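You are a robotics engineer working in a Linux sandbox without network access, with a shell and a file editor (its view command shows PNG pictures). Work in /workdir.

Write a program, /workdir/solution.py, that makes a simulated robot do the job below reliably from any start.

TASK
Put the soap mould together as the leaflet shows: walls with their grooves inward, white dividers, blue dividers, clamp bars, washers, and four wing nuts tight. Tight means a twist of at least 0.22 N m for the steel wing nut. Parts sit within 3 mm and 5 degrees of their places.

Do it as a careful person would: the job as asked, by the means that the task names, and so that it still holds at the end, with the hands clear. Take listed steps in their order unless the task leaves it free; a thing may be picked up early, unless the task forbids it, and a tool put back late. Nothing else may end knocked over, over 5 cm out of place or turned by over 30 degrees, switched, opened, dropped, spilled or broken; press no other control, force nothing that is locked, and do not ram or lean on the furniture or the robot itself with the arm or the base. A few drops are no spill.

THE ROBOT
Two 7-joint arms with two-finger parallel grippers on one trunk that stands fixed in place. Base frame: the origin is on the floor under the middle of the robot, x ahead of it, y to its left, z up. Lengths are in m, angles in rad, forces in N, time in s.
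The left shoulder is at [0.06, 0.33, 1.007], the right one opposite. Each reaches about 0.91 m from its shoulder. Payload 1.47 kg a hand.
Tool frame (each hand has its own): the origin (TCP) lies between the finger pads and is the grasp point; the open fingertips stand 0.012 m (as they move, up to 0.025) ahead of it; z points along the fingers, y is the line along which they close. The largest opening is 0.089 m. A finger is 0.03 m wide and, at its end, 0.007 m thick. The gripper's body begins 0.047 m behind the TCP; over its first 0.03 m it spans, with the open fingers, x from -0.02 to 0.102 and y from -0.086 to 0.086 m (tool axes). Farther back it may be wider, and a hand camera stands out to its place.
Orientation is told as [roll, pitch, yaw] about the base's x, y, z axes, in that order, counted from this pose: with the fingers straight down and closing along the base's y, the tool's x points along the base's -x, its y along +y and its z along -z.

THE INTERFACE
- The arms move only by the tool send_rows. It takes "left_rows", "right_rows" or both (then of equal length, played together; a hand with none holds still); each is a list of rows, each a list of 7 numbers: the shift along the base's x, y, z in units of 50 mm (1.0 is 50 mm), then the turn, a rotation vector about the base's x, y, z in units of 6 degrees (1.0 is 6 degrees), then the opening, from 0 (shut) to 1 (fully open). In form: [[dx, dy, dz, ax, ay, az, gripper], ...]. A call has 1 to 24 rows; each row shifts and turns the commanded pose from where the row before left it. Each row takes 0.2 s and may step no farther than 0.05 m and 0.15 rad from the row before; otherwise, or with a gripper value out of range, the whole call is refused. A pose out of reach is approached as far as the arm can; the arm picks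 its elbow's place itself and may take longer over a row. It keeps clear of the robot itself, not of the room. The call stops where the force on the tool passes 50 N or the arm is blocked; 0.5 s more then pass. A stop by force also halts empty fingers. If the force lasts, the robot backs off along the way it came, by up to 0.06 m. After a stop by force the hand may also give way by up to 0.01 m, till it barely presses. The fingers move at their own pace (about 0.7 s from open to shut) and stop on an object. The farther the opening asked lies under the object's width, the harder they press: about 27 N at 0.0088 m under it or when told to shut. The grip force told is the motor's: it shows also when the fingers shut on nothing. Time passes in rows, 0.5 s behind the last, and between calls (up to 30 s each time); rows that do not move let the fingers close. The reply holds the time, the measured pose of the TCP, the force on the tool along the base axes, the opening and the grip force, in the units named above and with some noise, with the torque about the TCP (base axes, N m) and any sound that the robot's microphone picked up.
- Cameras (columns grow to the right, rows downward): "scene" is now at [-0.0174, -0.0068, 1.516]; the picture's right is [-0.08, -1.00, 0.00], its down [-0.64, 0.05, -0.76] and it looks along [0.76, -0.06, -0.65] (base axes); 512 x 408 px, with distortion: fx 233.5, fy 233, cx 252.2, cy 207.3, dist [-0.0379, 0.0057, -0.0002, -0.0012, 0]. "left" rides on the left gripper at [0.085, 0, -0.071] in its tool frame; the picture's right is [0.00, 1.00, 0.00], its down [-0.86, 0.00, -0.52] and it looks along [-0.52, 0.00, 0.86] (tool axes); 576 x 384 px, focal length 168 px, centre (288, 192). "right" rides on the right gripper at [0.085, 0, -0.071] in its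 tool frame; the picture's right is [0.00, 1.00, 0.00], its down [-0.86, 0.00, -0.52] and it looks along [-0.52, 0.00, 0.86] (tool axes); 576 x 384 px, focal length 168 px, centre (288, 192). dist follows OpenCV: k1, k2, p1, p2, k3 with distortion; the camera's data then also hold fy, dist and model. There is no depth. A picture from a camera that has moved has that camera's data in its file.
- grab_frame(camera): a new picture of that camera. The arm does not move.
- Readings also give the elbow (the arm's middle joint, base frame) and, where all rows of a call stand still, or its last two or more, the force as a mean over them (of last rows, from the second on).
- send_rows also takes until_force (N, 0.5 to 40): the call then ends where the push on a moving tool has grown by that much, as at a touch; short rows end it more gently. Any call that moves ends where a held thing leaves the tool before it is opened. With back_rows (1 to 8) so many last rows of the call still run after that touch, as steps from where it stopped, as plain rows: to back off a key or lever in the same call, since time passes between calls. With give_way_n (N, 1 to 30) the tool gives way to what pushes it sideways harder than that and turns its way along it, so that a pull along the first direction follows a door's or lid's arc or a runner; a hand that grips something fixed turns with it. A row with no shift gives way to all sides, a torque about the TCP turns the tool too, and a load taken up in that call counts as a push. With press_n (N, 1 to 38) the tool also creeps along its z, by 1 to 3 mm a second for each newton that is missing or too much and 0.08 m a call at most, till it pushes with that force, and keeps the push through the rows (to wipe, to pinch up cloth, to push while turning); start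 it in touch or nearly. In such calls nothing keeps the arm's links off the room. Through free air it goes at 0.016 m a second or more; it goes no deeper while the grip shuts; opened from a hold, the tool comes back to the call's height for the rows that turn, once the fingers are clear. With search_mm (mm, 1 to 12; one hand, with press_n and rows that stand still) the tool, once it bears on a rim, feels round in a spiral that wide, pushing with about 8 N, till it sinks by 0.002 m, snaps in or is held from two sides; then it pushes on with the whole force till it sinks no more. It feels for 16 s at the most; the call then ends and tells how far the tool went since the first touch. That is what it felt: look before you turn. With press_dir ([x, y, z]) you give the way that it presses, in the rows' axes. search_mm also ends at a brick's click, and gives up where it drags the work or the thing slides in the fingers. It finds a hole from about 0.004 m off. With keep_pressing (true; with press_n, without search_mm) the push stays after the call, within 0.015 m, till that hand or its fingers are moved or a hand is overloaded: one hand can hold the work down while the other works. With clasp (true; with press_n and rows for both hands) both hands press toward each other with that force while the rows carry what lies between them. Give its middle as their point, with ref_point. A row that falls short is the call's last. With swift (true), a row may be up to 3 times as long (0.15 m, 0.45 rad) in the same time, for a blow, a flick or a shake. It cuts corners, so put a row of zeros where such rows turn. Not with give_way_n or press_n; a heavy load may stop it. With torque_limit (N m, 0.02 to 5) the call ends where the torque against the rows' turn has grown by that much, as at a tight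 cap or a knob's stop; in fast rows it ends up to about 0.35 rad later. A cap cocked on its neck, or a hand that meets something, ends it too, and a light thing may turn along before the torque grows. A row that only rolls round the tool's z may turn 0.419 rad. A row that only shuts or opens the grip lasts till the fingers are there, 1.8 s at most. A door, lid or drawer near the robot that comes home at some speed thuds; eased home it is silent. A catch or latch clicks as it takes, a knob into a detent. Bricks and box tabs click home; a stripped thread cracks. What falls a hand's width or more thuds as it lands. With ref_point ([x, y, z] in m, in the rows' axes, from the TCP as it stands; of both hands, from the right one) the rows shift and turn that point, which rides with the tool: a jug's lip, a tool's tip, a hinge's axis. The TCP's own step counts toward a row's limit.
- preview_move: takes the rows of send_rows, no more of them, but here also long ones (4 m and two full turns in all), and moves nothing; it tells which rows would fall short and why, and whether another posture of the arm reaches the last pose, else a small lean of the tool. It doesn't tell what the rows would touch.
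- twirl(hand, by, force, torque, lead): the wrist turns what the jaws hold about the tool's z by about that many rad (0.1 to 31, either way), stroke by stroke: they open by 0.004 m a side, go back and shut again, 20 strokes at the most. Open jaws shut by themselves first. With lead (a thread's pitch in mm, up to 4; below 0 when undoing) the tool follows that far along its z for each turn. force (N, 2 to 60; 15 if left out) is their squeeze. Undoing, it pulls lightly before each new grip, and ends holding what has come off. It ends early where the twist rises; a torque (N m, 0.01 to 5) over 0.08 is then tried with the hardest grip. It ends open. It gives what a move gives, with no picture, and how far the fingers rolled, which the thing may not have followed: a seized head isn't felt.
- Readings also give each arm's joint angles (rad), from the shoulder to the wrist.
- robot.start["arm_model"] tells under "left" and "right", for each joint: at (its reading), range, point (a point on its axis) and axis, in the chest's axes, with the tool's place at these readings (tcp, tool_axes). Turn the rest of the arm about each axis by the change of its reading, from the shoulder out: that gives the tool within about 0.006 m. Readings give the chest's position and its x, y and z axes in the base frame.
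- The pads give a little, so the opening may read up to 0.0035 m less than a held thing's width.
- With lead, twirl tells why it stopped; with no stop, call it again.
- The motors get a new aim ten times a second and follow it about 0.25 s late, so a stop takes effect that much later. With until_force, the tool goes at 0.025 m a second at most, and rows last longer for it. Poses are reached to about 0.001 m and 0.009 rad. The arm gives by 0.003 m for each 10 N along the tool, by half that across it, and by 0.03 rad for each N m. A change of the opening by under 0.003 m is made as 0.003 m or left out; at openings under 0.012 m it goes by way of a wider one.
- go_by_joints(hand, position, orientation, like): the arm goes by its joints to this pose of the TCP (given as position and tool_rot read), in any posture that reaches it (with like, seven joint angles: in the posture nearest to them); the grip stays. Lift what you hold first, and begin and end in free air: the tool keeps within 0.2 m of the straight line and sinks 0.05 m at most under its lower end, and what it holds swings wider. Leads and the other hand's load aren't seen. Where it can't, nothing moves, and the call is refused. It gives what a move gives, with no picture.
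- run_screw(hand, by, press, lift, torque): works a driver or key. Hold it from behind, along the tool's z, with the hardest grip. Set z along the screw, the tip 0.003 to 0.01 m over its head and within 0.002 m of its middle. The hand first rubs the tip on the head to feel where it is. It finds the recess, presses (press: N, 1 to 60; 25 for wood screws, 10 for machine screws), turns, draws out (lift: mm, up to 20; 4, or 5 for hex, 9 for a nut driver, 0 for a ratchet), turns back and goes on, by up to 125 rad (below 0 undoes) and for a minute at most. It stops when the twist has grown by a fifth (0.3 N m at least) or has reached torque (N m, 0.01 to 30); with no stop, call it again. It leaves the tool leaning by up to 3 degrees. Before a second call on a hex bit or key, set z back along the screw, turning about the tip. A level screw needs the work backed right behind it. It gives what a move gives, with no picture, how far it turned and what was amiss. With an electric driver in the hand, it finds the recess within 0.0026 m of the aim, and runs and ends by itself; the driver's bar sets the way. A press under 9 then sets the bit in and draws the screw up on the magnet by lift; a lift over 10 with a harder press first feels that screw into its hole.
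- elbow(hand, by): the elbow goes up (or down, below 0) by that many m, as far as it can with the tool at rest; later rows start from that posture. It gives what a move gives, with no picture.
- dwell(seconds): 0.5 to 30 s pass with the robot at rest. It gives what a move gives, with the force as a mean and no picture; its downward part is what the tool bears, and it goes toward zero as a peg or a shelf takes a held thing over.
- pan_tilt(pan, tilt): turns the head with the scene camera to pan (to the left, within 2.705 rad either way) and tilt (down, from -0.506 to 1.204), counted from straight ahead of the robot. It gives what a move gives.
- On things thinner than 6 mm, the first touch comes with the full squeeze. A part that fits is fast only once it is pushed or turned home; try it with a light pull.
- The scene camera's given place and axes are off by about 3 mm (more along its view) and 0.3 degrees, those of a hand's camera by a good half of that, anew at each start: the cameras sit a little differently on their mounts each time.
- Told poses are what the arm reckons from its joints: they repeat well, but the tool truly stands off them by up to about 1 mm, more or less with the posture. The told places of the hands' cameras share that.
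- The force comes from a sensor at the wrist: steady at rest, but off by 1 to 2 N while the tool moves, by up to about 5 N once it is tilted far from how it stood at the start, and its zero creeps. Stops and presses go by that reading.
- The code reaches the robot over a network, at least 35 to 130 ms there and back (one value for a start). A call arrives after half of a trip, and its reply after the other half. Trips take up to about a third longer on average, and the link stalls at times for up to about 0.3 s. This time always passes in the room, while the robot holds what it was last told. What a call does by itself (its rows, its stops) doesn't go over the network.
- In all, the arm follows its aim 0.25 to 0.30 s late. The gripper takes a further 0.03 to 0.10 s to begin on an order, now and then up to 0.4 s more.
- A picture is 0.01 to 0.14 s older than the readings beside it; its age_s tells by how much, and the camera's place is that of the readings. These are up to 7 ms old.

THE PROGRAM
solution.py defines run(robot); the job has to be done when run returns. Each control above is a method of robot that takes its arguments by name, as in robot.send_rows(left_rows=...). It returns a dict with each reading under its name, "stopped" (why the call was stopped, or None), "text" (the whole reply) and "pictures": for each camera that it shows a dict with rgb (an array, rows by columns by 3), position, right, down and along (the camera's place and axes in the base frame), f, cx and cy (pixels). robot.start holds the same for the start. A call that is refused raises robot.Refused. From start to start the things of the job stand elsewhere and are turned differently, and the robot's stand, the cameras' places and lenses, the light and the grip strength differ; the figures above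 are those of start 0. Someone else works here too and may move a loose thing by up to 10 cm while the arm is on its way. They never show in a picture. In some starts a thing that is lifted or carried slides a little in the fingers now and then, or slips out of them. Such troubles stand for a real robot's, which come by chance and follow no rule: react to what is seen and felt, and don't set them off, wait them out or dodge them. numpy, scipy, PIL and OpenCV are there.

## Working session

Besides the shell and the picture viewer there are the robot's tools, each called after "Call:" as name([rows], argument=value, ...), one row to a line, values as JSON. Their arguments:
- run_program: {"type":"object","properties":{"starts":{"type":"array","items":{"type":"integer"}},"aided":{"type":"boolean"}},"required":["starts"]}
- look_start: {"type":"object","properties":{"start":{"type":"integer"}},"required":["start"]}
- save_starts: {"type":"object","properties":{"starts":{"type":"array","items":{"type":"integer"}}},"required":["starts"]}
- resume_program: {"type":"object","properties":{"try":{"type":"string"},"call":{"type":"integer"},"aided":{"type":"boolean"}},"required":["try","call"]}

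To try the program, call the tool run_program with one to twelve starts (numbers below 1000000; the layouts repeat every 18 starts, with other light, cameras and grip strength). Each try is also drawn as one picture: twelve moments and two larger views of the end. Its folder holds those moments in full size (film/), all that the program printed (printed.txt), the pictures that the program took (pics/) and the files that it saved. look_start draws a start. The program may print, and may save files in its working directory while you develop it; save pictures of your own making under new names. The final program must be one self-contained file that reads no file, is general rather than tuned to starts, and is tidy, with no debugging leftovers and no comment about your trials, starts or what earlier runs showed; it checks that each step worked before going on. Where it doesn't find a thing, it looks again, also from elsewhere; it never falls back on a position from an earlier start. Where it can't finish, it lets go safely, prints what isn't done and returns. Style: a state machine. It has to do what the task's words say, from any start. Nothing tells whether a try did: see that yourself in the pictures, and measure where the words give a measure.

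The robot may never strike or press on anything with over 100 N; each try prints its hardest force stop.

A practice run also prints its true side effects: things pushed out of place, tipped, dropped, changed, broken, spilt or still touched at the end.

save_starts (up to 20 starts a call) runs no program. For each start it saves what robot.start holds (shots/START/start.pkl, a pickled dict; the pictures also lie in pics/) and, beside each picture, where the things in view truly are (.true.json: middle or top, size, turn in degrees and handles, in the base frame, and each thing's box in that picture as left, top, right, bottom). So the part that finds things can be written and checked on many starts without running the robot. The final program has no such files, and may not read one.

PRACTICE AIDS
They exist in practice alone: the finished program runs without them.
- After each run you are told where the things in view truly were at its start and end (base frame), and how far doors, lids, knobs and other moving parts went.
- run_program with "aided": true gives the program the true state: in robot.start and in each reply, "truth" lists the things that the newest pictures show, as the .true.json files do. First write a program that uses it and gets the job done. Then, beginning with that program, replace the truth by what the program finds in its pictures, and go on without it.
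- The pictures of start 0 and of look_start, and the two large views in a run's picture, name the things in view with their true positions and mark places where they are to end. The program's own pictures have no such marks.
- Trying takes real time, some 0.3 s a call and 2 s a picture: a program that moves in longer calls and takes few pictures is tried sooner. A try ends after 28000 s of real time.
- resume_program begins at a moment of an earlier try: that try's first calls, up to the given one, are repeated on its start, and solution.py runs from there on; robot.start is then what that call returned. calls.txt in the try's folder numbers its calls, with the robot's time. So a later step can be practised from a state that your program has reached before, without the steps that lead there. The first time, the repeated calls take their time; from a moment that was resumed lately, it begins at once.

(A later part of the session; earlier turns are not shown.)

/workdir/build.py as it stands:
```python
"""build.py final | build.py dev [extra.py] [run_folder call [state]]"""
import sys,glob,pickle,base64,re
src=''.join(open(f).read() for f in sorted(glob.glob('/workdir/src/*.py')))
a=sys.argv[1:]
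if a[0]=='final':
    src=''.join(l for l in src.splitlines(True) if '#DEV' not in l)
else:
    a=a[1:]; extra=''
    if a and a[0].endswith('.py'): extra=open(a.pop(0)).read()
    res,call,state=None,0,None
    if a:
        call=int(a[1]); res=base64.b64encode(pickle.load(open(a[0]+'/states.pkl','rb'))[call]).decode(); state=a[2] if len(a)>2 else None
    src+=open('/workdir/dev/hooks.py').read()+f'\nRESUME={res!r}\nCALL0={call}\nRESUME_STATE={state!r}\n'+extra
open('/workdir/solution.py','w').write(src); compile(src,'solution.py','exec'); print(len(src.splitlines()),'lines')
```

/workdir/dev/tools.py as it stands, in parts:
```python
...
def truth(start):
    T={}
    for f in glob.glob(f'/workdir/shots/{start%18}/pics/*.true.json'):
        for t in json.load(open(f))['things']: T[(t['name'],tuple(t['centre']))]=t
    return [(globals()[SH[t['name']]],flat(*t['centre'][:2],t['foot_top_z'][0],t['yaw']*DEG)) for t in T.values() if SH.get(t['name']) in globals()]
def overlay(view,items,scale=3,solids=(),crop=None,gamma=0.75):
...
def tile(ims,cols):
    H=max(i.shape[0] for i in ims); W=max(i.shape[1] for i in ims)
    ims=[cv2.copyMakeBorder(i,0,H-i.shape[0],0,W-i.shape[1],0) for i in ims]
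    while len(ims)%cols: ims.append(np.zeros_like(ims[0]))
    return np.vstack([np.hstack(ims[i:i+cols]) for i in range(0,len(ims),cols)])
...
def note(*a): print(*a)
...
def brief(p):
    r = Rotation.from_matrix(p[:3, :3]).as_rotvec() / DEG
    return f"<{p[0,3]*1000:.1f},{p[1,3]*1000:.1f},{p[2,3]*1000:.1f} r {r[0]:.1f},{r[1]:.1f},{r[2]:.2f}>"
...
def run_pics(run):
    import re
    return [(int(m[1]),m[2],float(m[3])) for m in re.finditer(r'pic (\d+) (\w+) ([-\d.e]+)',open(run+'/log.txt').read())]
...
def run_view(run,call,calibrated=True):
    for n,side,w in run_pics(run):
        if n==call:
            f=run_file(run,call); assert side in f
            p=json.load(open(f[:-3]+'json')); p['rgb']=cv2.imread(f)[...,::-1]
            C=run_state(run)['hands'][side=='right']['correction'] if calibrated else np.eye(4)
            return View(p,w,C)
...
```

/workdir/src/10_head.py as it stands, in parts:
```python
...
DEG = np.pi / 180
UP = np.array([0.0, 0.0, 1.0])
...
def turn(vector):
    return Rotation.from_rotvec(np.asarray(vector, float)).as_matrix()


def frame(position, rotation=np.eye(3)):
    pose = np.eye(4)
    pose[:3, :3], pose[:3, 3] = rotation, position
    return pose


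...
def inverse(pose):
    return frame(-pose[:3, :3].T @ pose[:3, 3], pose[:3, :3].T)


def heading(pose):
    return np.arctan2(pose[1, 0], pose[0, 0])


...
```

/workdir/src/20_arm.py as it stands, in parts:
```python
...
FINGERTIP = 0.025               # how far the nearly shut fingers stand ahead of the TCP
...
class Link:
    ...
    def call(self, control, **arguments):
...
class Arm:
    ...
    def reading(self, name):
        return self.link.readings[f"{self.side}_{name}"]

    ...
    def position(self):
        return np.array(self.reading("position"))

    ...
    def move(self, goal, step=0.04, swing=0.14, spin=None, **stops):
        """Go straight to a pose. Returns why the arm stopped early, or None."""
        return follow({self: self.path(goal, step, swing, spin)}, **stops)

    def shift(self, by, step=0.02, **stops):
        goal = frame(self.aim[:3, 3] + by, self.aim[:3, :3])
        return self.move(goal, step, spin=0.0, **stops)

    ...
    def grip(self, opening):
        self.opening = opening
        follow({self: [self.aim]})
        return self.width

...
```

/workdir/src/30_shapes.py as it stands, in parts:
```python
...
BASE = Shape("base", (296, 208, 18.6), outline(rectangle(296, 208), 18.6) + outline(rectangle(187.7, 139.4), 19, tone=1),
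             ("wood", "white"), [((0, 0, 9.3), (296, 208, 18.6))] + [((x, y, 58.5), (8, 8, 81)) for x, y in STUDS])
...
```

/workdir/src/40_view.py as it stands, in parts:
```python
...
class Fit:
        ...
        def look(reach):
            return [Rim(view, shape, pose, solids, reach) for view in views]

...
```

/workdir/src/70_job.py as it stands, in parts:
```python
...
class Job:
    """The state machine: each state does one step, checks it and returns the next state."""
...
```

View /workdir/tmp/a.png

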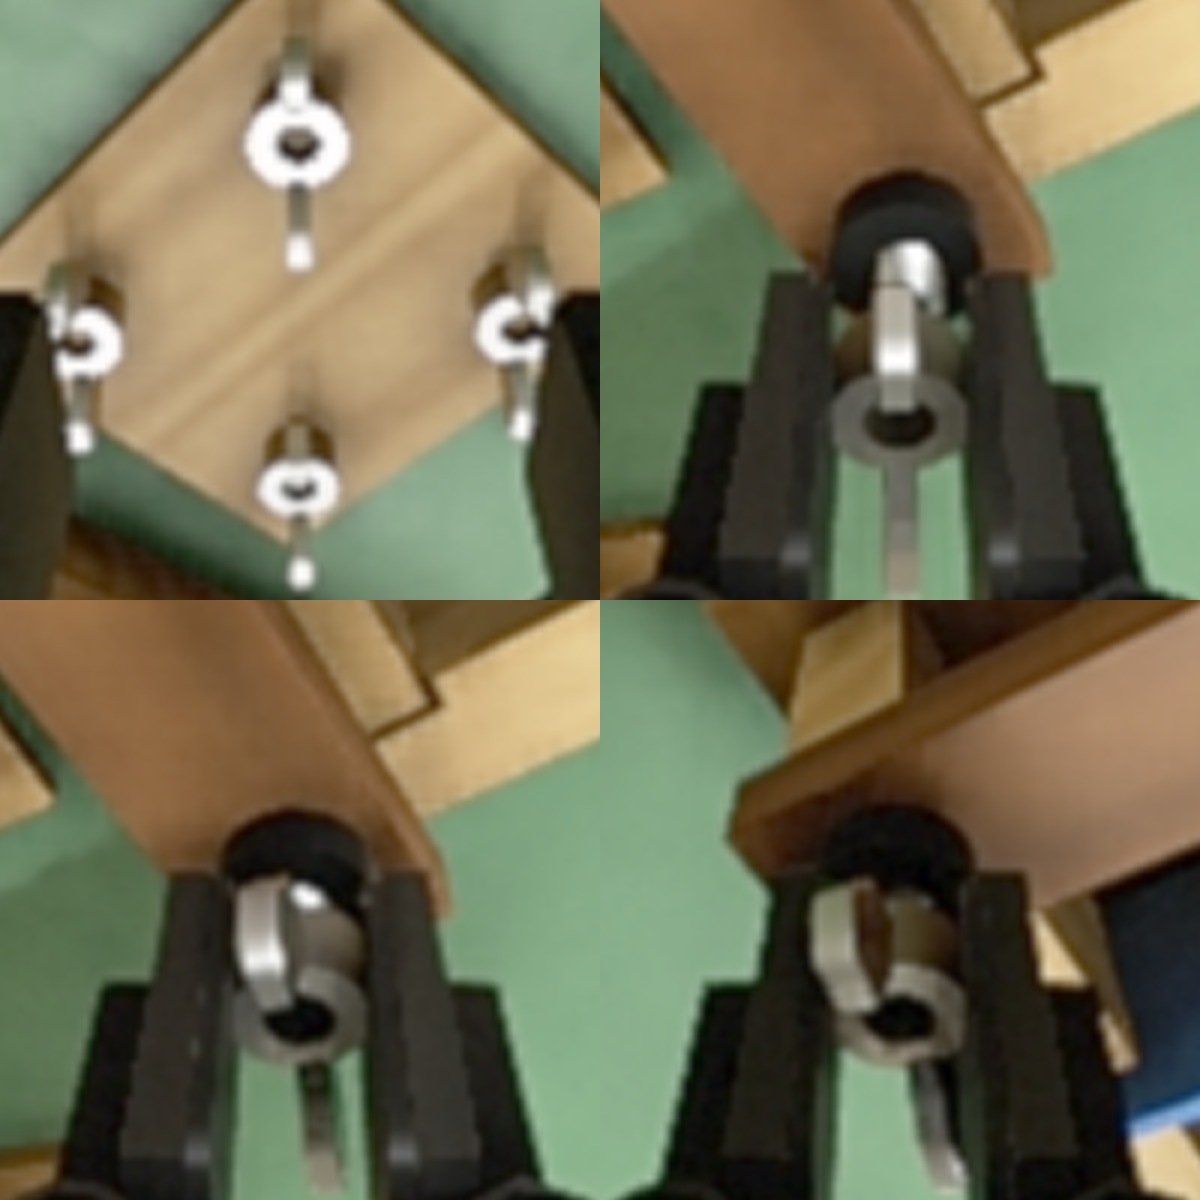

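```bash
cd /workdir; cat > dev/n2.py <<'E'
def _screw2(self):
    hand = self.plan.hand
    def st(tag):
        note("   ", tag, brief(inverse(self.target) @ hand.pose @ self.held), "F", hand.force, "T", np.round(hand.reading("ft_torque"),3).tolist(), "w", round(hand.width,4), "g", hand.reading("gripper_force"), "j", round(hand.reading("joint angles")[2]/DEG), round(hand.reading("joint angles")[6]/DEG))
    def spin(angle, swing, **k):
        goal = frame(hand.aim[:3, 3], turn(UP * angle) @ hand.aim[:3, :3])
        return hand.move(goal, 0.01, swing=swing, spin=angle, **k)
    s = spin(-225 * DEG, 0.39, press_n=4); hand.aim[2, 3] = hand.position[2]; st(f"first {s}")
    hand.grip(0.020); st("fork")
    hand.aim = hand.pose
    hand.shift(UP * (self.target[2, 3] + 0.0015 + FINGERTIP - hand.aim[2, 3]), 0.003); st("low")
    for k in range(20):
        hand.grip(0.052)
        spin(np.pi, 0.4); st("back")
        if k in (0, 6, 10): hand.look()
        hand.grip(0.020)
        s = spin(-np.pi, 0.14, torque_limit=0.1); st(f"turn {k} {s and s[:60]}")
        if s: break
    hand.look()
    for k in range(25):
        s = spin(-3 * DEG, 0.02); st(f"step {k}")
        if abs(hand.reading("ft_torque")[2]) > 0.55: break
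    hand.look()
    self.link.call("dwell", seconds=2); st("dwell")
    hand.grip(0.052); st("open")
    hand.look()
    return None
_screw2.__name__ = "screw2"
Job.screw2 = _screw2
E
grep STATE runs/012_start18/log.txt | tail -2;  python build.py dev dev/n2.py runs/012_start18 345
```

```text
[343 628s] STATE screw
[345 630s] STATE screw2
1223 lines
```

Call:
resume_program(try="012_start18", call=345)

```text
start 18: the program ran to its end; ended at 776 s after 69 calls; force stops 0; side effects: none; picture: runs/013_start18/film.png
truly, at the start (base frame, m): mould base middle [0.763, -0.046, 0.789], turned -93.0 degrees; long mould wall middle [0.716, 0.149, 0.762], turned 176.0 degrees; short mould wall middle [0.739, 0.264, 0.762], turned 161.0 degrees; clamp bar middle [0.48, -0.011, 0.747], turned -98.0 degrees; long mould wall middle [0.727, 0.201, 0.762], turned 178.0 degrees; short mould wall middle [0.783, 0.348, 0.762], turned -176.0 degrees; clamp bar middle [0.6, 0.009, 0.747], turned -101.0 degrees; long white divider middle [0.754, -0.291, 0.775], turned -20.0 degrees; long white divider middle [0.74, -0.329, 0.775], turned -20.0 degrees; short blue divider middle [0.727, -0.366, 0.775], turned -20.0 degrees; short blue divider middle [0.713, -0.404, 0.775], turned -20.0 degrees; short blue divider middle [0.7, -0.442, 0.775], turned -20.0 degrees; thick washer middle [0.506, 0.335, 0.752], turned -98.0 degrees; thick washer middle [0.564, 0.327, 0.752], turned -98.0 degrees; thick washer middle [0.498, 0.276, 0.752], turned -98.0 degrees; thick washer middle [0.555, 0.268, 0.752], turned -98.0 degrees
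truly, at the end (base frame, m): mould base middle [0.516, -0.021, 0.789], turned -91.0 degrees; long mould wall middle [0.436, -0.02, 0.782], turned -91.0 degrees; short mould wall middle [0.516, -0.121, 0.782], turned -1.0 degrees; clamp bar middle [0.518, 0.096, 0.812], turned 179.0 degrees; long mould wall middle [0.597, -0.022, 0.782], turned 89.0 degrees; short mould wall middle [0.518, 0.079, 0.782], turned 180.0 degrees; clamp bar middle [0.515, -0.139, 0.812], turned 179.0 degrees; long white divider middle [0.493, -0.021, 0.787], turned 90.0 degrees; long white divider middle [0.541, -0.021, 0.787], turned 90.0 degrees; short blue divider middle [0.517, -0.069, 0.787], turned 0.0 degrees; short blue divider middle [0.518, 0.027, 0.787], turned 0.0 degrees; short blue divider middle [0.517, -0.021, 0.787], turned 0.0 degrees; thick washer middle [0.597, 0.096, 0.824], turned -129.0 degrees; thick washer middle [0.595, -0.14, 0.824], turned 116.0 degrees; thick washer middle [0.436, -0.138, 0.824], turned -160.0 degrees; thick washer middle [0.437, 0.097, 0.824], turned -129.0 degrees
```

```bash
cd /workdir; ./lg 013
```

```text
[346 633s]     first None <0.4,-1.6,7.1 r 0.3,0.1,135.11> F [-3.2, -0.9, 1.3] T [-0.02, -0.01, 0.05] w 0.0152 g 28.0 j 0 95
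[347 634s]     fork <0.4,-1.6,7.1 r 0.2,0.1,135.11> F [-0.2, 0.1, 0.0] T [-0.01, -0.01, 0.02] w 0.02 g 0.1 j 0 95
[348 635s]     low <0.7,-1.3,-1.0 r 0.2,0.1,135.11> F [-0.2, -0.4, 0.8] T [0.06, -0.01, 0.02] w 0.02 g 0.0 j 0 95
[350 639s]     back <0.6,-1.0,-1.1 r -0.1,0.0,-44.86> F [-0.5, -0.5, 0.9] T [0.07, -0.07, 0.02] w 0.0519 g 0.0 j 29 -74
[353 648s]     turn 0 None <0.1,-1.2,-1.5 r 0.3,0.0,134.82> F [-1.4, -1.6, 0.1] T [0.01, 0.0, 0.06] w 0.0205 g 0.8 j -2 94
[355 651s]     back <1.4,-1.2,-1.8 r -0.0,-0.1,-44.98> F [-0.4, -0.2, 0.0] T [0.04, -0.04, 0.02] w 0.0517 g 0.0 j 30 -74
[357 657s]     turn 1 None <0.6,-1.1,-1.1 r -0.1,0.1,134.59> F [-1.3, -2.0, 0.5] T [0.06, -0.01, 0.05] w 0.0196 g 0.8 j -2 95
[359 661s]     back <0.9,-0.9,-1.2 r 0.2,-0.1,-45.09> F [0.0, -0.9, 0.3] T [0.14, 0.0, 0.01] w 0.0517 g 0.0 j 30 -74
[361 668s]     turn 2 None <0.7,-1.0,-1.2 r 0.3,0.0,134.53> F [-1.2, -2.0, 0.1] T [0.02, -0.01, 0.05] w 0.02 g 0.8 j -1 95
[363 671s]     back <1.6,-0.7,-1.4 r -0.2,0.1,-44.98> F [0.2, 0.0, 0.4] T [0.01, 0.05, 0.03] w 0.0519 g 0.1 j 30 -74
[365 678s]     turn 3 None <0.5,-1.0,-1.2 r -0.2,-0.2,134.70> F [-1.5, -1.3, 0.5] T [0.01, -0.06, 0.05] w 0.02 g 0.8 j -1 95
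[367 682s]     back <0.4,-0.6,-1.2 r 0.1,-0.1,-44.98> F [-0.6, 0.3, 0.4] T [-0.04, -0.06, 0.02] w 0.0519 g 0.0 j 30 -74
[369 689s]     turn 4 None <0.3,-1.1,-1.3 r 0.0,0.0,134.30> F [-1.1, -1.7, 0.3] T [0.03, 0.0, 0.05] w 0.0205 g 0.9 j -1 95
[371 692s]     back <0.7,-0.6,-0.9 r 0.0,0.0,-45.32> F [-0.5, -0.3, 0.2] T [0.04, -0.08, 0.03] w 0.0517 g 0.0 j 30 -73
[373 699s]     turn 5 None <0.4,-0.7,-1.4 r 0.2,0.1,134.59> F [-2.0, -0.9, 0.5] T [0.01, 0.0, 0.06] w 0.0209 g 1.0 j -1 95
[375 703s]     back <0.8,-1.3,-1.6 r 0.2,-0.1,-45.49> F [-0.5, -0.4, 0.4] T [0.06, -0.05, 0.02] w 0.0517 g 0.0 j 30 -73
[378 711s]     turn 6 None <0.4,-1.0,-1.1 r 0.3,0.0,134.30> F [-2.2, -1.1, 0.5] T [0.02, 0.02, 0.06] w 0.0205 g 0.5 j -1 95
[380 714s]     back <0.8,-0.4,-1.1 r 0.1,-0.0,-45.66> F [-0.2, -0.4, 0.1] T [0.07, -0.01, 0.02] w 0.0519 g 0.0 j 30 -73
[382 723s]     turn 7 None <0.1,-1.4,-1.2 r -0.1,0.1,134.42> F [-0.8, -1.4, 0.5] T [0.0, 0.01, 0.04] w 0.0205 g 0.3 j -2 95
[384 726s]     back <1.3,-1.1,-1.2 r 0.0,0.0,-45.49> F [-0.1, 0.3, 0.2] T [-0.03, -0.01, 0.02] w 0.0517 g 0.0 j 30 -73
[386 732s]     turn 8 None <0.8,-1.1,-1.2 r -0.0,-0.3,134.25> F [-2.1, -1.3, 1.0] T [0.09, 0.05, 0.06] w 0.02 g 0.6 j -2 95
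[388 736s]     back <1.1,-1.4,-1.1 r 0.0,0.0,-45.66> F [0.0, -0.5, 0.2] T [0.08, 0.01, 0.02] w 0.0519 g 0.1 j 30 -73
[390 743s]     turn 9 None <0.5,-1.2,-1.2 r 0.2,0.1,134.13> F [-2.1, -1.0, 0.2] T [0.06, 0.01, 0.05] w 0.0205 g 1.1 j -1 95
[392 746s]     back <0.6,-0.9,-1.5 r 0.0,0.0,-45.78> F [-0.2, -0.2, -0.4] T [0.04, 0.0, 0.01] w 0.0524 g 0.0 j 28 -74
[395 753s]   stop: stopped in row 21 (right hand): the torque grew by the amount asked; the commanded pose is now the measured one
[395 753s]     turn 10 stopped in row 21 (right hand): the torque grew by the amoun <0.9,-1.1,-1.1 r 0.3,0.1,162.61> F [-0.1, -0.4, -0.3] T [0.06, 0.01, 0.02] w 0.024 g 0.7 j 2 68
[397 754s]     step 0 <1.0,-1.9,-1.6 r 0.3,0.1,159.51> F [-0.3, -0.5, 0.2] T [0.09, -0.04, 0.02] w 0.02 g 0.0 j 1 71
[398 755s]     step 1 <1.2,-2.2,-1.5 r 0.3,0.1,156.42> F [0.0, -0.5, 0.4] T [0.09, 0.01, 0.01] w 0.02 g 0.1 j 1 74
[399 756s]     step 2 <0.9,-1.7,-1.3 r 0.3,0.2,153.50> F [0.3, -0.8, 0.3] T [0.09, 0.03, 0.04] w 0.02 g 0.8 j 0 76
[400 758s]     step 3 <0.7,-1.3,-0.6 r 0.4,0.2,150.58> F [-0.1, -0.6, 0.3] T [0.1, 0.0, 0.02] w 0.022 g 0.1 j 0 79
[401 759s]     step 4 <0.8,-1.5,-0.6 r 0.3,0.3,147.54> F [-0.1, -0.5, 0.1] T [0.07, -0.01, 0.03] w 0.0191 g 0.3 j -1 82
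[402 760s]     step 5 <0.8,-1.5,-0.6 r 0.4,0.3,144.90> F [-0.2, -0.6, 0.3] T [0.09, -0.01, 0.17] w 0.0209 g 3.7 j -1 84
[403 762s]     step 6 <1.1,-1.5,-0.7 r 0.4,0.1,141.64> F [-0.6, -1.0, 0.8] T [0.07, 0.01, 0.1] w 0.0209 g 1.9 j -2 87
[404 764s]     step 7 <1.1,-1.6,-1.0 r 0.4,0.2,138.60> F [0.0, -0.6, -0.3] T [0.11, 0.02, 0.01] w 0.0231 g 2.4 j -2 90
[405 766s]     step 8 <0.8,-1.5,-0.8 r 0.4,0.1,135.62> F [0.4, -0.6, 0.0] T [0.09, 0.05, 0.03] w 0.02 g 0.0 j -3 93
[406 767s]     step 9 <1.8,-1.1,-1.1 r 0.3,0.1,132.58> F [-0.1, -0.4, 0.6] T [0.08, -0.03, 0.02] w 0.0279 g 1.8 j -3 96
[407 768s]     step 10 <1.0,-2.0,-1.3 r 0.5,0.2,129.38> F [-0.5, -1.1, 0.4] T [0.1, -0.03, 0.04] w 0.0205 g 0.6 j -4 99
[408 770s]     step 11 <0.5,-1.1,-0.9 r 0.5,0.2,126.51> F [-3.1, -1.2, 2.4] T [0.12, 0.09, 0.08] w 0.0205 g 0.5 j -4 102
[409 771s]     step 12 <0.6,-1.6,-1.1 r 0.3,0.1,123.70> F [-2.7, -0.9, 0.4] T [0.09, 0.01, 0.13] w 0.0216 g 3.1 j -5 104
[410 772s]   stop: stopped in row 3 (right hand): the held thing left the tool; the commanded pose is now the measured one
[410 772s]     step 13 <0.6,-1.7,-1.4 r 0.3,0.1,121.13> F [-2.6, -1.1, 0.6] T [0.08, 0.0, 0.63] w 0.0229 g 17.4 j -5 107
[412 775s]     dwell <0.7,-2.0,-1.7 r 0.4,0.2,121.13> F [-0.6, -0.5, 0.5] T [0.1, -0.03, 0.02] w 0.02 g 0.6 j -5 107
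[413 776s]     open <0.7,-2.0,-1.7 r 0.4,0.2,121.13> F [0.0, -0.7, 0.1] T [0.12, 0.02, 0.02] w 0.0519 g 0.1 j -5 107
```

```bash
cd /workdir; cat > dev/n2.py <<'E'
def _screw2(self):
    hand = self.plan.hand
    def st(tag):
        note("   ", tag, brief(inverse(self.target) @ hand.pose @ self.held), "F", hand.force, "T", np.round(hand.reading("ft_torque"),3).tolist(), "w", round(hand.width,4), "g", hand.reading("gripper_force"), "j", round(hand.reading("joint angles")[2]/DEG), round(hand.reading("joint angles")[6]/DEG))
    def spin(angle, swing, **k):
        goal = frame(hand.aim[:3, 3], turn(UP * angle) @ hand.aim[:3, :3])
        return hand.move(goal, 0.01, swing=swing, spin=angle, **k)
    s = spin(-225 * DEG, 0.39, press_n=4); hand.aim[2, 3] = hand.position[2]; st(f"first {s}")
    hand.grip(0.052); st("fork")
    hand.aim = hand.pose
    hand.shift(UP * (self.target[2, 3] + 0.003 + FINGERTIP - hand.aim[2, 3]), 0.003); st("low")
    for k in range(20):
        hand.grip(0.052)
        spin(np.pi, 0.4)
        if k in (0, 6, 10): hand.look()
        hand.grip(0.0); st("gripped")
        s = spin(-np.pi, 0.14, torque_limit=0.08); st(f"turn {k} {s and s[:60]}")
        if s: break
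    hand.look()
    for k in range(30):
        s = spin(-3 * DEG, 0.02); st(f"step {k}")
        if abs(hand.reading("ft_torque")[2]) > 0.5: break
    hand.look()
    self.link.call("dwell", seconds=2); st("dwell")
    hand.grip(0.052); st("open")
    hand.look()
    return None
_screw2.__name__ = "screw2"
Job.screw2 = _screw2
E
python build.py dev dev/n2.py runs/012_start18 345
```

```text
1223 lines
```

Call:
resume_program(try="012_start18", call=345)

```text
start 18: the program ran to its end; ended at 685 s after 43 calls; force stops 0; side effects: none; picture: runs/014_start18/film.png
truly, at the start (base frame, m): mould base middle [0.763, -0.046, 0.789], turned -93.0 degrees; long mould wall middle [0.716, 0.149, 0.762], turned 176.0 degrees; short mould wall middle [0.739, 0.264, 0.762], turned 161.0 degrees; clamp bar middle [0.48, -0.011, 0.747], turned -98.0 degrees; long mould wall middle [0.727, 0.201, 0.762], turned 178.0 degrees; short mould wall middle [0.783, 0.348, 0.762], turned -176.0 degrees; clamp bar middle [0.6, 0.009, 0.747], turned -101.0 degrees; long white divider middle [0.754, -0.291, 0.775], turned -20.0 degrees; long white divider middle [0.74, -0.329, 0.775], turned -20.0 degrees; short blue divider middle [0.727, -0.366, 0.775], turned -20.0 degrees; short blue divider middle [0.713, -0.404, 0.775], turned -20.0 degrees; short blue divider middle [0.7, -0.442, 0.775], turned -20.0 degrees; thick washer middle [0.506, 0.335, 0.752], turned -98.0 degrees; thick washer middle [0.564, 0.327, 0.752], turned -98.0 degrees; thick washer middle [0.498, 0.276, 0.752], turned -98.0 degrees; thick washer middle [0.555, 0.268, 0.752], turned -98.0 degrees
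truly, at the end (base frame, m): mould base middle [0.516, -0.021, 0.789], turned -90.0 degrees; long mould wall middle [0.436, -0.021, 0.782], turned -91.0 degrees; short mould wall middle [0.516, -0.121, 0.782], turned -1.0 degrees; clamp bar middle [0.517, 0.096, 0.812], turned 179.0 degrees; long mould wall middle [0.597, -0.021, 0.782], turned 89.0 degrees; short mould wall middle [0.518, 0.079, 0.782], turned 180.0 degrees; clamp bar middle [0.515, -0.139, 0.812], turned 179.0 degrees; long white divider middle [0.493, -0.021, 0.787], turned 90.0 degrees; long white divider middle [0.541, -0.021, 0.787], turned 90.0 degrees; short blue divider middle [0.518, -0.069, 0.787], turned 0.0 degrees; short blue divider middle [0.518, 0.027, 0.787], turned 0.0 degrees; short blue divider middle [0.517, -0.021, 0.787], turned 0.0 degrees; thick washer middle [0.597, 0.096, 0.824], turned -129.0 degrees; thick washer middle [0.595, -0.141, 0.824], turned -140.0 degrees; thick washer middle [0.436, -0.138, 0.824], turned -160.0 degrees; thick washer middle [0.437, 0.097, 0.824], turned -129.0 degrees
```

```bash
cd /workdir; ./lg 014 70
```

```text
[346 633s]     first None <0.3,-1.4,7.1 r 0.2,0.1,134.82> F [-4.3, -1.7, 2.5] T [0.02, -0.02, 0.06] w 0.0152 g 28.4 j 0 95
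[347 634s]     fork <0.3,-1.5,7.1 r 0.1,-0.1,134.82> F [-0.3, -0.3, 0.1] T [0.04, -0.04, 0.02] w 0.0519 g 0.0 j 0 95
[348 635s]     low <0.7,-1.1,0.2 r 0.2,0.1,134.82> F [-0.4, -0.3, 0.1] T [0.04, -0.04, 0.02] w 0.0519 g 0.1 j 0 95
[352 640s]     gripped <0.6,-1.3,-0.4 r 0.1,-0.0,-45.09> F [-1.6, -1.0, 0.2] T [0.07, -0.01, 0.04] w 0.0147 g 28.2 j 29 -74
[353 645s]   stop: stopped in row 23 (right hand): the torque grew by the amount asked; the commanded pose is now the measured one
[353 645s]     turn 0 stopped in row 23 (right hand): the torque grew by the amoun <0.8,-1.4,-1.1 r -0.2,-0.1,140.38> F [-0.8, -1.5, 0.0] T [0.03, 0.0, -0.03] w 0.0147 g 27.6 j -1 89
[355 647s]     step 0 <0.8,-1.4,-1.1 r -0.1,-0.1,137.91> F [-0.6, -0.9, 0.0] T [0.04, -0.03, 0.08] w 0.0147 g 28.6 j -1 92
[356 648s]     step 1 <0.8,-1.4,-1.1 r -0.1,-0.1,134.88> F [-0.3, -1.1, 0.6] T [0.07, -0.02, 0.08] w 0.0147 g 28.2 j -2 94
[357 649s]     step 2 <0.8,-1.4,-1.0 r -0.2,-0.1,131.84> F [0.0, -0.5, 0.0] T [0.05, 0.0, 0.07] w 0.0147 g 28.2 j -3 97
[358 650s]     step 3 <0.8,-1.4,-1.0 r -0.1,-0.1,128.80> F [-0.1, -0.2, 0.3] T [0.06, 0.01, 0.07] w 0.0147 g 28.0 j -3 100
[359 651s]     step 4 <0.8,-1.4,-1.0 r -0.2,-0.1,125.71> F [-0.4, -0.3, 0.5] T [0.05, -0.02, 0.06] w 0.0147 g 28.4 j -3 103
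[360 653s]     step 5 <0.8,-1.4,-1.0 r -0.1,-0.1,122.67> F [0.0, -0.6, 0.3] T [0.07, -0.01, 0.06] w 0.0147 g 27.8 j -4 106
[361 654s]     step 6 <0.8,-1.4,-1.1 r -0.1,-0.1,119.92> F [-0.2, -0.4, 0.3] T [0.06, -0.02, 0.05] w 0.0147 g 27.4 j -5 109
[362 655s]     step 7 <0.8,-1.4,-1.1 r -0.2,-0.0,116.71> F [-0.2, -0.6, 0.1] T [0.1, -0.02, 0.06] w 0.0147 g 28.5 j -5 112
[363 656s]     step 8 <0.7,-1.5,-1.1 r -0.2,-0.0,113.91> F [-0.2, -0.4, 0.0] T [0.05, -0.01, 0.06] w 0.0147 g 28.0 j -6 114
[364 657s]     step 9 <0.7,-1.5,-1.1 r -0.2,-0.0,110.70> F [0.0, -0.1, 0.4] T [0.03, 0.01, 0.04] w 0.0147 g 28.1 j -6 117
[365 658s]     step 10 <0.7,-1.5,-1.1 r -0.1,0.1,107.72> F [-0.3, -0.3, 0.2] T [0.06, -0.02, 0.07] w 0.0147 g 27.9 j -7 120
[366 660s]     step 11 <0.7,-1.5,-1.1 r -0.1,0.1,104.91> F [-0.1, -0.2, 0.4] T [0.04, -0.01, 0.07] w 0.0147 g 28.2 j -7 123
[367 661s]     step 12 <0.7,-1.5,-1.1 r -0.1,0.1,101.99> F [-0.4, -0.4, 0.3] T [0.05, -0.04, 0.07] w 0.0147 g 28.0 j -8 125
[368 662s]     step 13 <0.7,-1.6,-1.1 r -0.3,0.1,98.95> F [-0.5, -0.3, 0.2] T [0.05, -0.04, 0.07] w 0.0147 g 27.8 j -8 128
[369 663s]     step 14 <0.7,-1.6,-1.1 r -0.3,0.1,95.80> F [0.0, -0.4, 0.3] T [0.05, 0.0, 0.07] w 0.0147 g 28.0 j -9 131
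[370 664s]     step 15 <0.7,-1.5,-1.1 r -0.2,0.0,92.82> F [-0.3, -0.6, 0.3] T [0.04, 0.0, 0.08] w 0.0147 g 27.8 j -9 134
[371 666s]     step 16 <0.7,-1.5,-1.1 r -0.2,-0.0,90.01> F [-0.1, -0.1, 0.4] T [0.07, -0.04, 0.07] w 0.0147 g 28.2 j -10 137
[372 667s]     step 17 <0.7,-1.5,-1.1 r -0.2,0.0,86.92> F [-0.2, -0.1, 0.4] T [0.03, -0.01, 0.06] w 0.0147 g 28.2 j -10 140
[373 668s]     step 18 <0.7,-1.6,-1.0 r -0.2,0.1,83.94> F [-0.2, -0.2, 0.6] T [-0.01, -0.03, 0.04] w 0.0147 g 27.4 j -11 142
[374 669s]     step 19 <0.7,-1.6,-1.0 r -0.2,0.1,81.02> F [0.0, -0.6, 0.5] T [0.07, 0.0, 0.05] w 0.0147 g 27.7 j -11 145
[375 670s]     step 20 <0.7,-1.6,-1.1 r -0.2,0.1,77.69> F [-0.6, -0.3, 0.3] T [0.08, -0.07, 0.05] w 0.0147 g 27.7 j -12 148
[376 672s]     step 21 <0.7,-1.6,-1.1 r -0.2,0.1,74.60> F [-0.4, -0.1, 0.3] T [0.01, -0.03, 0.05] w 0.0147 g 28.1 j -12 151
[377 673s]     step 22 <0.7,-1.6,-1.1 r -0.2,0.1,71.91> F [-0.2, -0.5, 0.2] T [0.04, -0.02, 0.05] w 0.0147 g 27.5 j -13 154
[378 674s]     step 23 <0.7,-1.6,-1.1 r -0.2,0.1,68.93> F [-0.3, -0.3, 0.2] T [0.05, -0.02, 0.05] w 0.0147 g 27.6 j -13 156
[379 675s]     step 24 <0.7,-1.6,-1.1 r -0.2,0.1,66.01> F [-0.5, -0.1, 0.6] T [0.07, -0.03, 0.05] w 0.0147 g 27.9 j -14 159
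[380 676s]     step 25 <0.7,-1.6,-1.1 r -0.2,0.1,62.80> F [-0.5, -0.3, 0.7] T [0.03, -0.06, 0.04] w 0.0147 g 27.4 j -14 162
[381 677s]     step 26 <0.7,-1.6,-1.1 r -0.2,0.1,59.88> F [-0.5, -0.9, 0.5] T [0.09, -0.06, 0.06] w 0.0147 g 28.2 j -15 165
[382 679s]     step 27 <0.8,-1.6,-1.0 r -0.2,0.2,57.01> F [-0.4, -0.6, 0.5] T [0.08, -0.04, 0.05] w 0.0147 g 28.4 j -15 167
[383 680s]     step 28 <0.8,-1.6,-1.0 r -0.2,0.1,54.03> F [-0.4, -0.1, 0.6] T [0.06, -0.02, 0.06] w 0.0147 g 28.4 j -16 170
[384 681s]     step 29 <0.8,-1.6,-1.0 r -0.2,0.1,50.94> F [-0.5, -0.1, 0.3] T [0.01, -0.05, 0.06] w 0.0147 g 27.9 j -16 173
[386 684s]     dwell <0.8,-1.6,-1.0 r -0.2,0.1,50.94> F [-0.4, 0.0, 0.4] T [0.02, -0.08, 0.05] w 0.0147 g 28.0 j -16 173
[387 685s]     open <0.8,-1.6,-1.0 r -0.2,0.1,50.94> F [-0.3, -0.2, 0.4] T [0.04, -0.03, 0.02] w 0.0519 g 0.0 j -16 173
```

```bash
cd /workdir; sed -i 's/torque_limit=0.08/torque_limit=0.16/; s/range(30)/range(14)/' dev/n2.py; python build.py dev dev/n2.py runs/012_start18 345
```

```text
1223 lines
```

Call:
resume_program(try="012_start18", call=345)

```text
start 18: the program ran to its end; ended at 754 s after 60 calls; force stops 0; side effects: none; picture: runs/015_start18/film.png
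truly, at the start (base frame, m): mould base middle [0.763, -0.046, 0.789], turned -93.0 degrees; long mould wall middle [0.716, 0.149, 0.762], turned 176.0 degrees; short mould wall middle [0.739, 0.264, 0.762], turned 161.0 degrees; clamp bar middle [0.48, -0.011, 0.747], turned -98.0 degrees; long mould wall middle [0.727, 0.201, 0.762], turned 178.0 degrees; short mould wall middle [0.783, 0.348, 0.762], turned -176.0 degrees; clamp bar middle [0.6, 0.009, 0.747], turned -101.0 degrees; long white divider middle [0.754, -0.291, 0.775], turned -20.0 degrees; long white divider middle [0.74, -0.329, 0.775], turned -20.0 degrees; short blue divider middle [0.727, -0.366, 0.775], turned -20.0 degrees; short blue divider middle [0.713, -0.404, 0.775], turned -20.0 degrees; short blue divider middle [0.7, -0.442, 0.775], turned -20.0 degrees; thick washer middle [0.506, 0.335, 0.752], turned -98.0 degrees; thick washer middle [0.564, 0.327, 0.752], turned -98.0 degrees; thick washer middle [0.498, 0.276, 0.752], turned -98.0 degrees; thick washer middle [0.555, 0.268, 0.752], turned -98.0 degrees
truly, at the end (base frame, m): mould base middle [0.517, -0.022, 0.789], turned -90.0 degrees; long mould wall middle [0.436, -0.021, 0.782], turned -90.0 degrees; short mould wall middle [0.517, -0.121, 0.782], turned 0.0 degrees; clamp bar middle [0.517, 0.096, 0.812], turned 179.0 degrees; long mould wall middle [0.597, -0.022, 0.782], turned 90.0 degrees; short mould wall middle [0.518, 0.079, 0.782], turned 180.0 degrees; clamp bar middle [0.515, -0.139, 0.812], turned 179.0 degrees; long white divider middle [0.494, -0.021, 0.787], turned 90.0 degrees; long white divider middle [0.542, -0.021, 0.787], turned 90.0 degrees; short blue divider middle [0.518, -0.069, 0.787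], turned 0.0 degrees; short blue divider middle [0.518, 0.027, 0.787], turned 0.0 degrees; short blue divider middle [0.517, -0.021, 0.787], turned 0.0 degrees; thick washer middle [0.595, -0.14, 0.824], turned 149.0 degrees; thick washer middle [0.436, -0.138, 0.824], turned -160.0 degrees; thick washer middle [0.437, 0.096, 0.824], turned -129.0 degrees; steel wing nut middle [0.519, -0.224, 0.759], turned -49.0 degrees
```

```bash
cd /workdir; ./lg 015 70
```

```text
[346 633s]     first None <0.3,-1.4,7.1 r 0.2,0.1,134.82> F [-4.3, -1.7, 2.5] T [0.02, -0.02, 0.06] w 0.0152 g 28.4 j 0 95
[347 634s]     fork <0.3,-1.5,7.1 r 0.1,-0.1,134.82> F [-0.3, -0.3, 0.1] T [0.04, -0.04, 0.02] w 0.0519 g 0.0 j 0 95
[348 635s]     low <0.7,-1.1,0.2 r 0.2,0.1,134.82> F [-0.4, -0.3, 0.1] T [0.04, -0.04, 0.02] w 0.0519 g 0.1 j 0 95
[352 640s]     gripped <0.6,-1.3,-0.4 r 0.1,-0.0,-45.09> F [-1.6, -1.0, 0.2] T [0.07, -0.01, 0.04] w 0.0147 g 28.2 j 29 -74
[353 645s]     turn 0 None <0.8,-1.5,-1.1 r -0.1,0.1,134.59> F [-0.6, -3.1, 0.2] T [0.01, -0.05, 0.08] w 0.0147 g 27.6 j -2 95
[356 649s]     gripped <0.5,-1.3,0.4 r 0.1,-0.0,-44.98> F [-1.0, -0.6, 0.5] T [0.05, -0.01, 0.04] w 0.0147 g 27.7 j 30 -74
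[357 654s]     turn 1 None <1.1,-1.6,-0.5 r -0.2,-0.2,134.70> F [-0.3, -2.7, 0.0] T [0.06, -0.03, 0.02] w 0.0147 g 28.0 j -1 95
[360 659s]     gripped <0.9,-1.0,0.2 r 0.1,-0.0,-45.26> F [-0.5, -0.5, 0.0] T [0.07, -0.01, 0.04] w 0.0147 g 27.8 j 30 -73
[361 664s]     turn 2 None <1.3,-1.4,-0.7 r -0.1,-0.1,134.53> F [-0.8, -2.8, 0.1] T [0.03, -0.04, 0.04] w 0.0147 g 28.1 j -1 95
[364 669s]     gripped <0.4,-0.7,-0.1 r 0.1,-0.0,-45.20> F [-0.9, -0.5, 0.2] T [0.04, -0.02, 0.04] w 0.0152 g 28.1 j 30 -73
[365 674s]     turn 3 None <1.6,-1.9,-1.1 r 0.0,0.0,134.59> F [-1.1, -2.7, 0.3] T [0.06, -0.07, 0.05] w 0.0147 g 28.2 j -1 95
[368 679s]     gripped <0.6,-0.9,0.1 r 0.1,-0.0,-45.20> F [-0.9, -0.5, 0.1] T [0.05, -0.03, 0.04] w 0.0152 g 28.1 j 30 -74
[369 684s]     turn 4 None <1.3,-1.7,-0.6 r -0.1,-0.1,134.42> F [-0.5, -2.7, -0.1] T [0.02, -0.03, 0.06] w 0.0152 g 28.6 j -1 95
[372 688s]     gripped <1.0,-1.1,-0.4 r 0.0,-0.3,-45.49> F [-1.0, -0.3, 0.2] T [0.01, -0.02, 0.03] w 0.0152 g 28.2 j 30 -73
[373 695s]     turn 5 None <1.0,-1.2,-1.1 r 0.2,0.1,134.70> F [-1.0, -3.0, 0.5] T [0.07, -0.02, 0.11] w 0.0152 g 27.5 j -1 94
[377 700s]     gripped <0.1,-0.7,0.6 r -0.0,-0.1,-45.49> F [-0.4, -0.4, 0.4] T [0.07, -0.01, 0.02] w 0.0152 g 28.1 j 30 -73
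[378 705s]     turn 6 None <1.7,-2.2,-0.3 r 0.2,0.1,134.42> F [-0.4, -2.8, 0.4] T [0.06, 0.02, 0.05] w 0.0152 g 27.9 j -2 95
[381 709s]     gripped <0.8,-0.8,0.1 r 0.1,-0.2,-45.61> F [-0.5, -0.2, 0.1] T [0.0, 0.03, 0.04] w 0.0152 g 28.3 j 30 -73
[382 714s]     turn 7 None <1.5,-1.8,-0.7 r -0.0,-0.4,134.19> F [-0.7, -3.2, 0.3] T [0.11, -0.07, 0.05] w 0.0152 g 27.8 j -2 95
[385 719s]     gripped <1.0,-1.1,-0.1 r 0.0,-0.3,-45.72> F [0.2, -0.1, 0.2] T [0.08, 0.03, 0.03] w 0.0152 g 27.9 j 30 -73
[386 724s]     turn 8 None <1.1,-1.3,-0.7 r 0.3,0.0,133.84> F [-0.5, -2.9, 0.3] T [0.07, -0.06, 0.07] w 0.0152 g 28.1 j -2 95
[389 729s]     gripped <0.9,-1.2,0.2 r -0.1,0.0,-45.66> F [-1.6, -3.0, 0.9] T [0.1, -0.09, 0.03] w 0.0152 g 28.0 j 30 -73
[390 734s]     turn 9 None <1.0,-1.4,-0.5 r 0.0,-0.3,134.02> F [-0.4, -3.1, 0.5] T [0.1, -0.03, 0.0] w 0.0152 g 28.1 j -2 95
[394 738s]     gripped <1.1,-1.3,-0.3 r -0.1,0.0,-45.78> F [-0.1, -0.3, -0.1] T [0.1, -0.04, 0.01] w 0.0152 g 28.0 j 29 -73
[395 744s]   stop: stopped in row 20 (right hand): the torque grew by the amount asked; the commanded pose is now the measured one
[395 744s]     turn 10 stopped in row 20 (right hand): the torque grew by the amoun <0.9,-1.2,-1.0 r 0.2,-0.0,161.23> F [-0.4, -1.2, 0.2] T [0.08, 0.01, -0.17] w 0.0152 g 27.9 j 3 70
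[397 745s]     step 0 <0.9,-1.2,-1.0 r 0.3,-0.1,159.28> F [-0.6, -0.8, 0.5] T [0.04, -0.1, 0.32] w 0.0152 g 28.3 j 2 71
[398 746s]     step 1 <0.9,-1.2,-1.0 r 0.2,-0.0,156.19> F [0.0, -1.2, 0.0] T [-0.03, -0.12, 0.28] w 0.0152 g 27.6 j 2 74
[399 747s]     step 2 <1.0,-1.2,-1.0 r 0.2,-0.0,153.33> F [0.0, -1.0, 0.6] T [0.18, 0.08, 0.38] w 0.0152 g 28.0 j 1 77
[400 749s]     step 3 <1.0,-1.2,-1.0 r 0.2,-0.0,150.29> F [0.3, -0.6, 0.4] T [0.01, -0.02, 0.33] w 0.0152 g 27.9 j 1 80
[401 750s]     step 4 <1.0,-1.2,-1.0 r 0.1,-0.0,147.48> F [-0.4, 0.0, 0.2] T [-0.04, -0.17, 0.52] w 0.0156 g 28.2 j 0 82
[403 752s]     dwell <1.0,-1.2,-1.0 r 0.1,-0.0,147.19> F [-0.5, -0.1, 0.1] T [-0.01, -0.1, 0.41] w 0.0152 g 27.9 j 0 83
[404 754s]     open <1.0,-1.2,-1.0 r 0.1,-0.0,146.74> F [-0.4, -0.7, 0.3] T [0.1, -0.04, 0.01] w 0.0524 g 0.1 j 0 83
```

```bash
cd /workdir; cat > tmp/b1.py <<'E'
exec(open('/workdir/dev/tools.py').read())
print([tuple(np.round([p[0,3],p[1,3],heading(p)/DEG],2).tolist()) for s in range(18) for sh,p in truth(s) if sh is BASE])
run='runs/015_start18'
P=run_pics(run); print(P)
ims=[overlay(run_view(run,c),[],5,crop=(228,165,348,265),gamma=0.6) for c in (P[0][0],P[-3][0],P[-2][0],P[-1][0])]
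cv2.imwrite('tmp/a.png',tile(ims,2))
E
python tmp/b1.py; grep -h slid runs/008*/log.txt
```

```text
[(0.76, -0.05, -93.0), (0.76, -0.04, -100.0), (0.76, -0.05, -88.0), (0.74, -0.05, -90.0), (0.74, -0.05, -83.0), (0.76, -0.02, -91.0), (0.75, -0.05, -84.0), (0.76, -0.05, -92.0), (0.76, -0.04, -96.0), (0.72, -0.04, -91.0), (0.76, -0.06, -86.0), (0.77, -0.05, -87.0), (0.74, -0.04, -90.0), (0.73, -0.07, -88.0), (0.75, -0.03, -88.0), (0.77, -0.06, -90.0), (0.77, -0.06, -82.0), (0.77, -0.03, -88.0)]
[(351, 'right', 0.0519), (376, 'right', 0.0519), (393, 'right', 0.0519), (396, 'right', 0.0152), (402, 'right', 0.0156), (405, 'right', 0.0524)]
[76 170s] slid None [0.7, -0.1, 1.4] [2.6, 0.6, -0.1]
```

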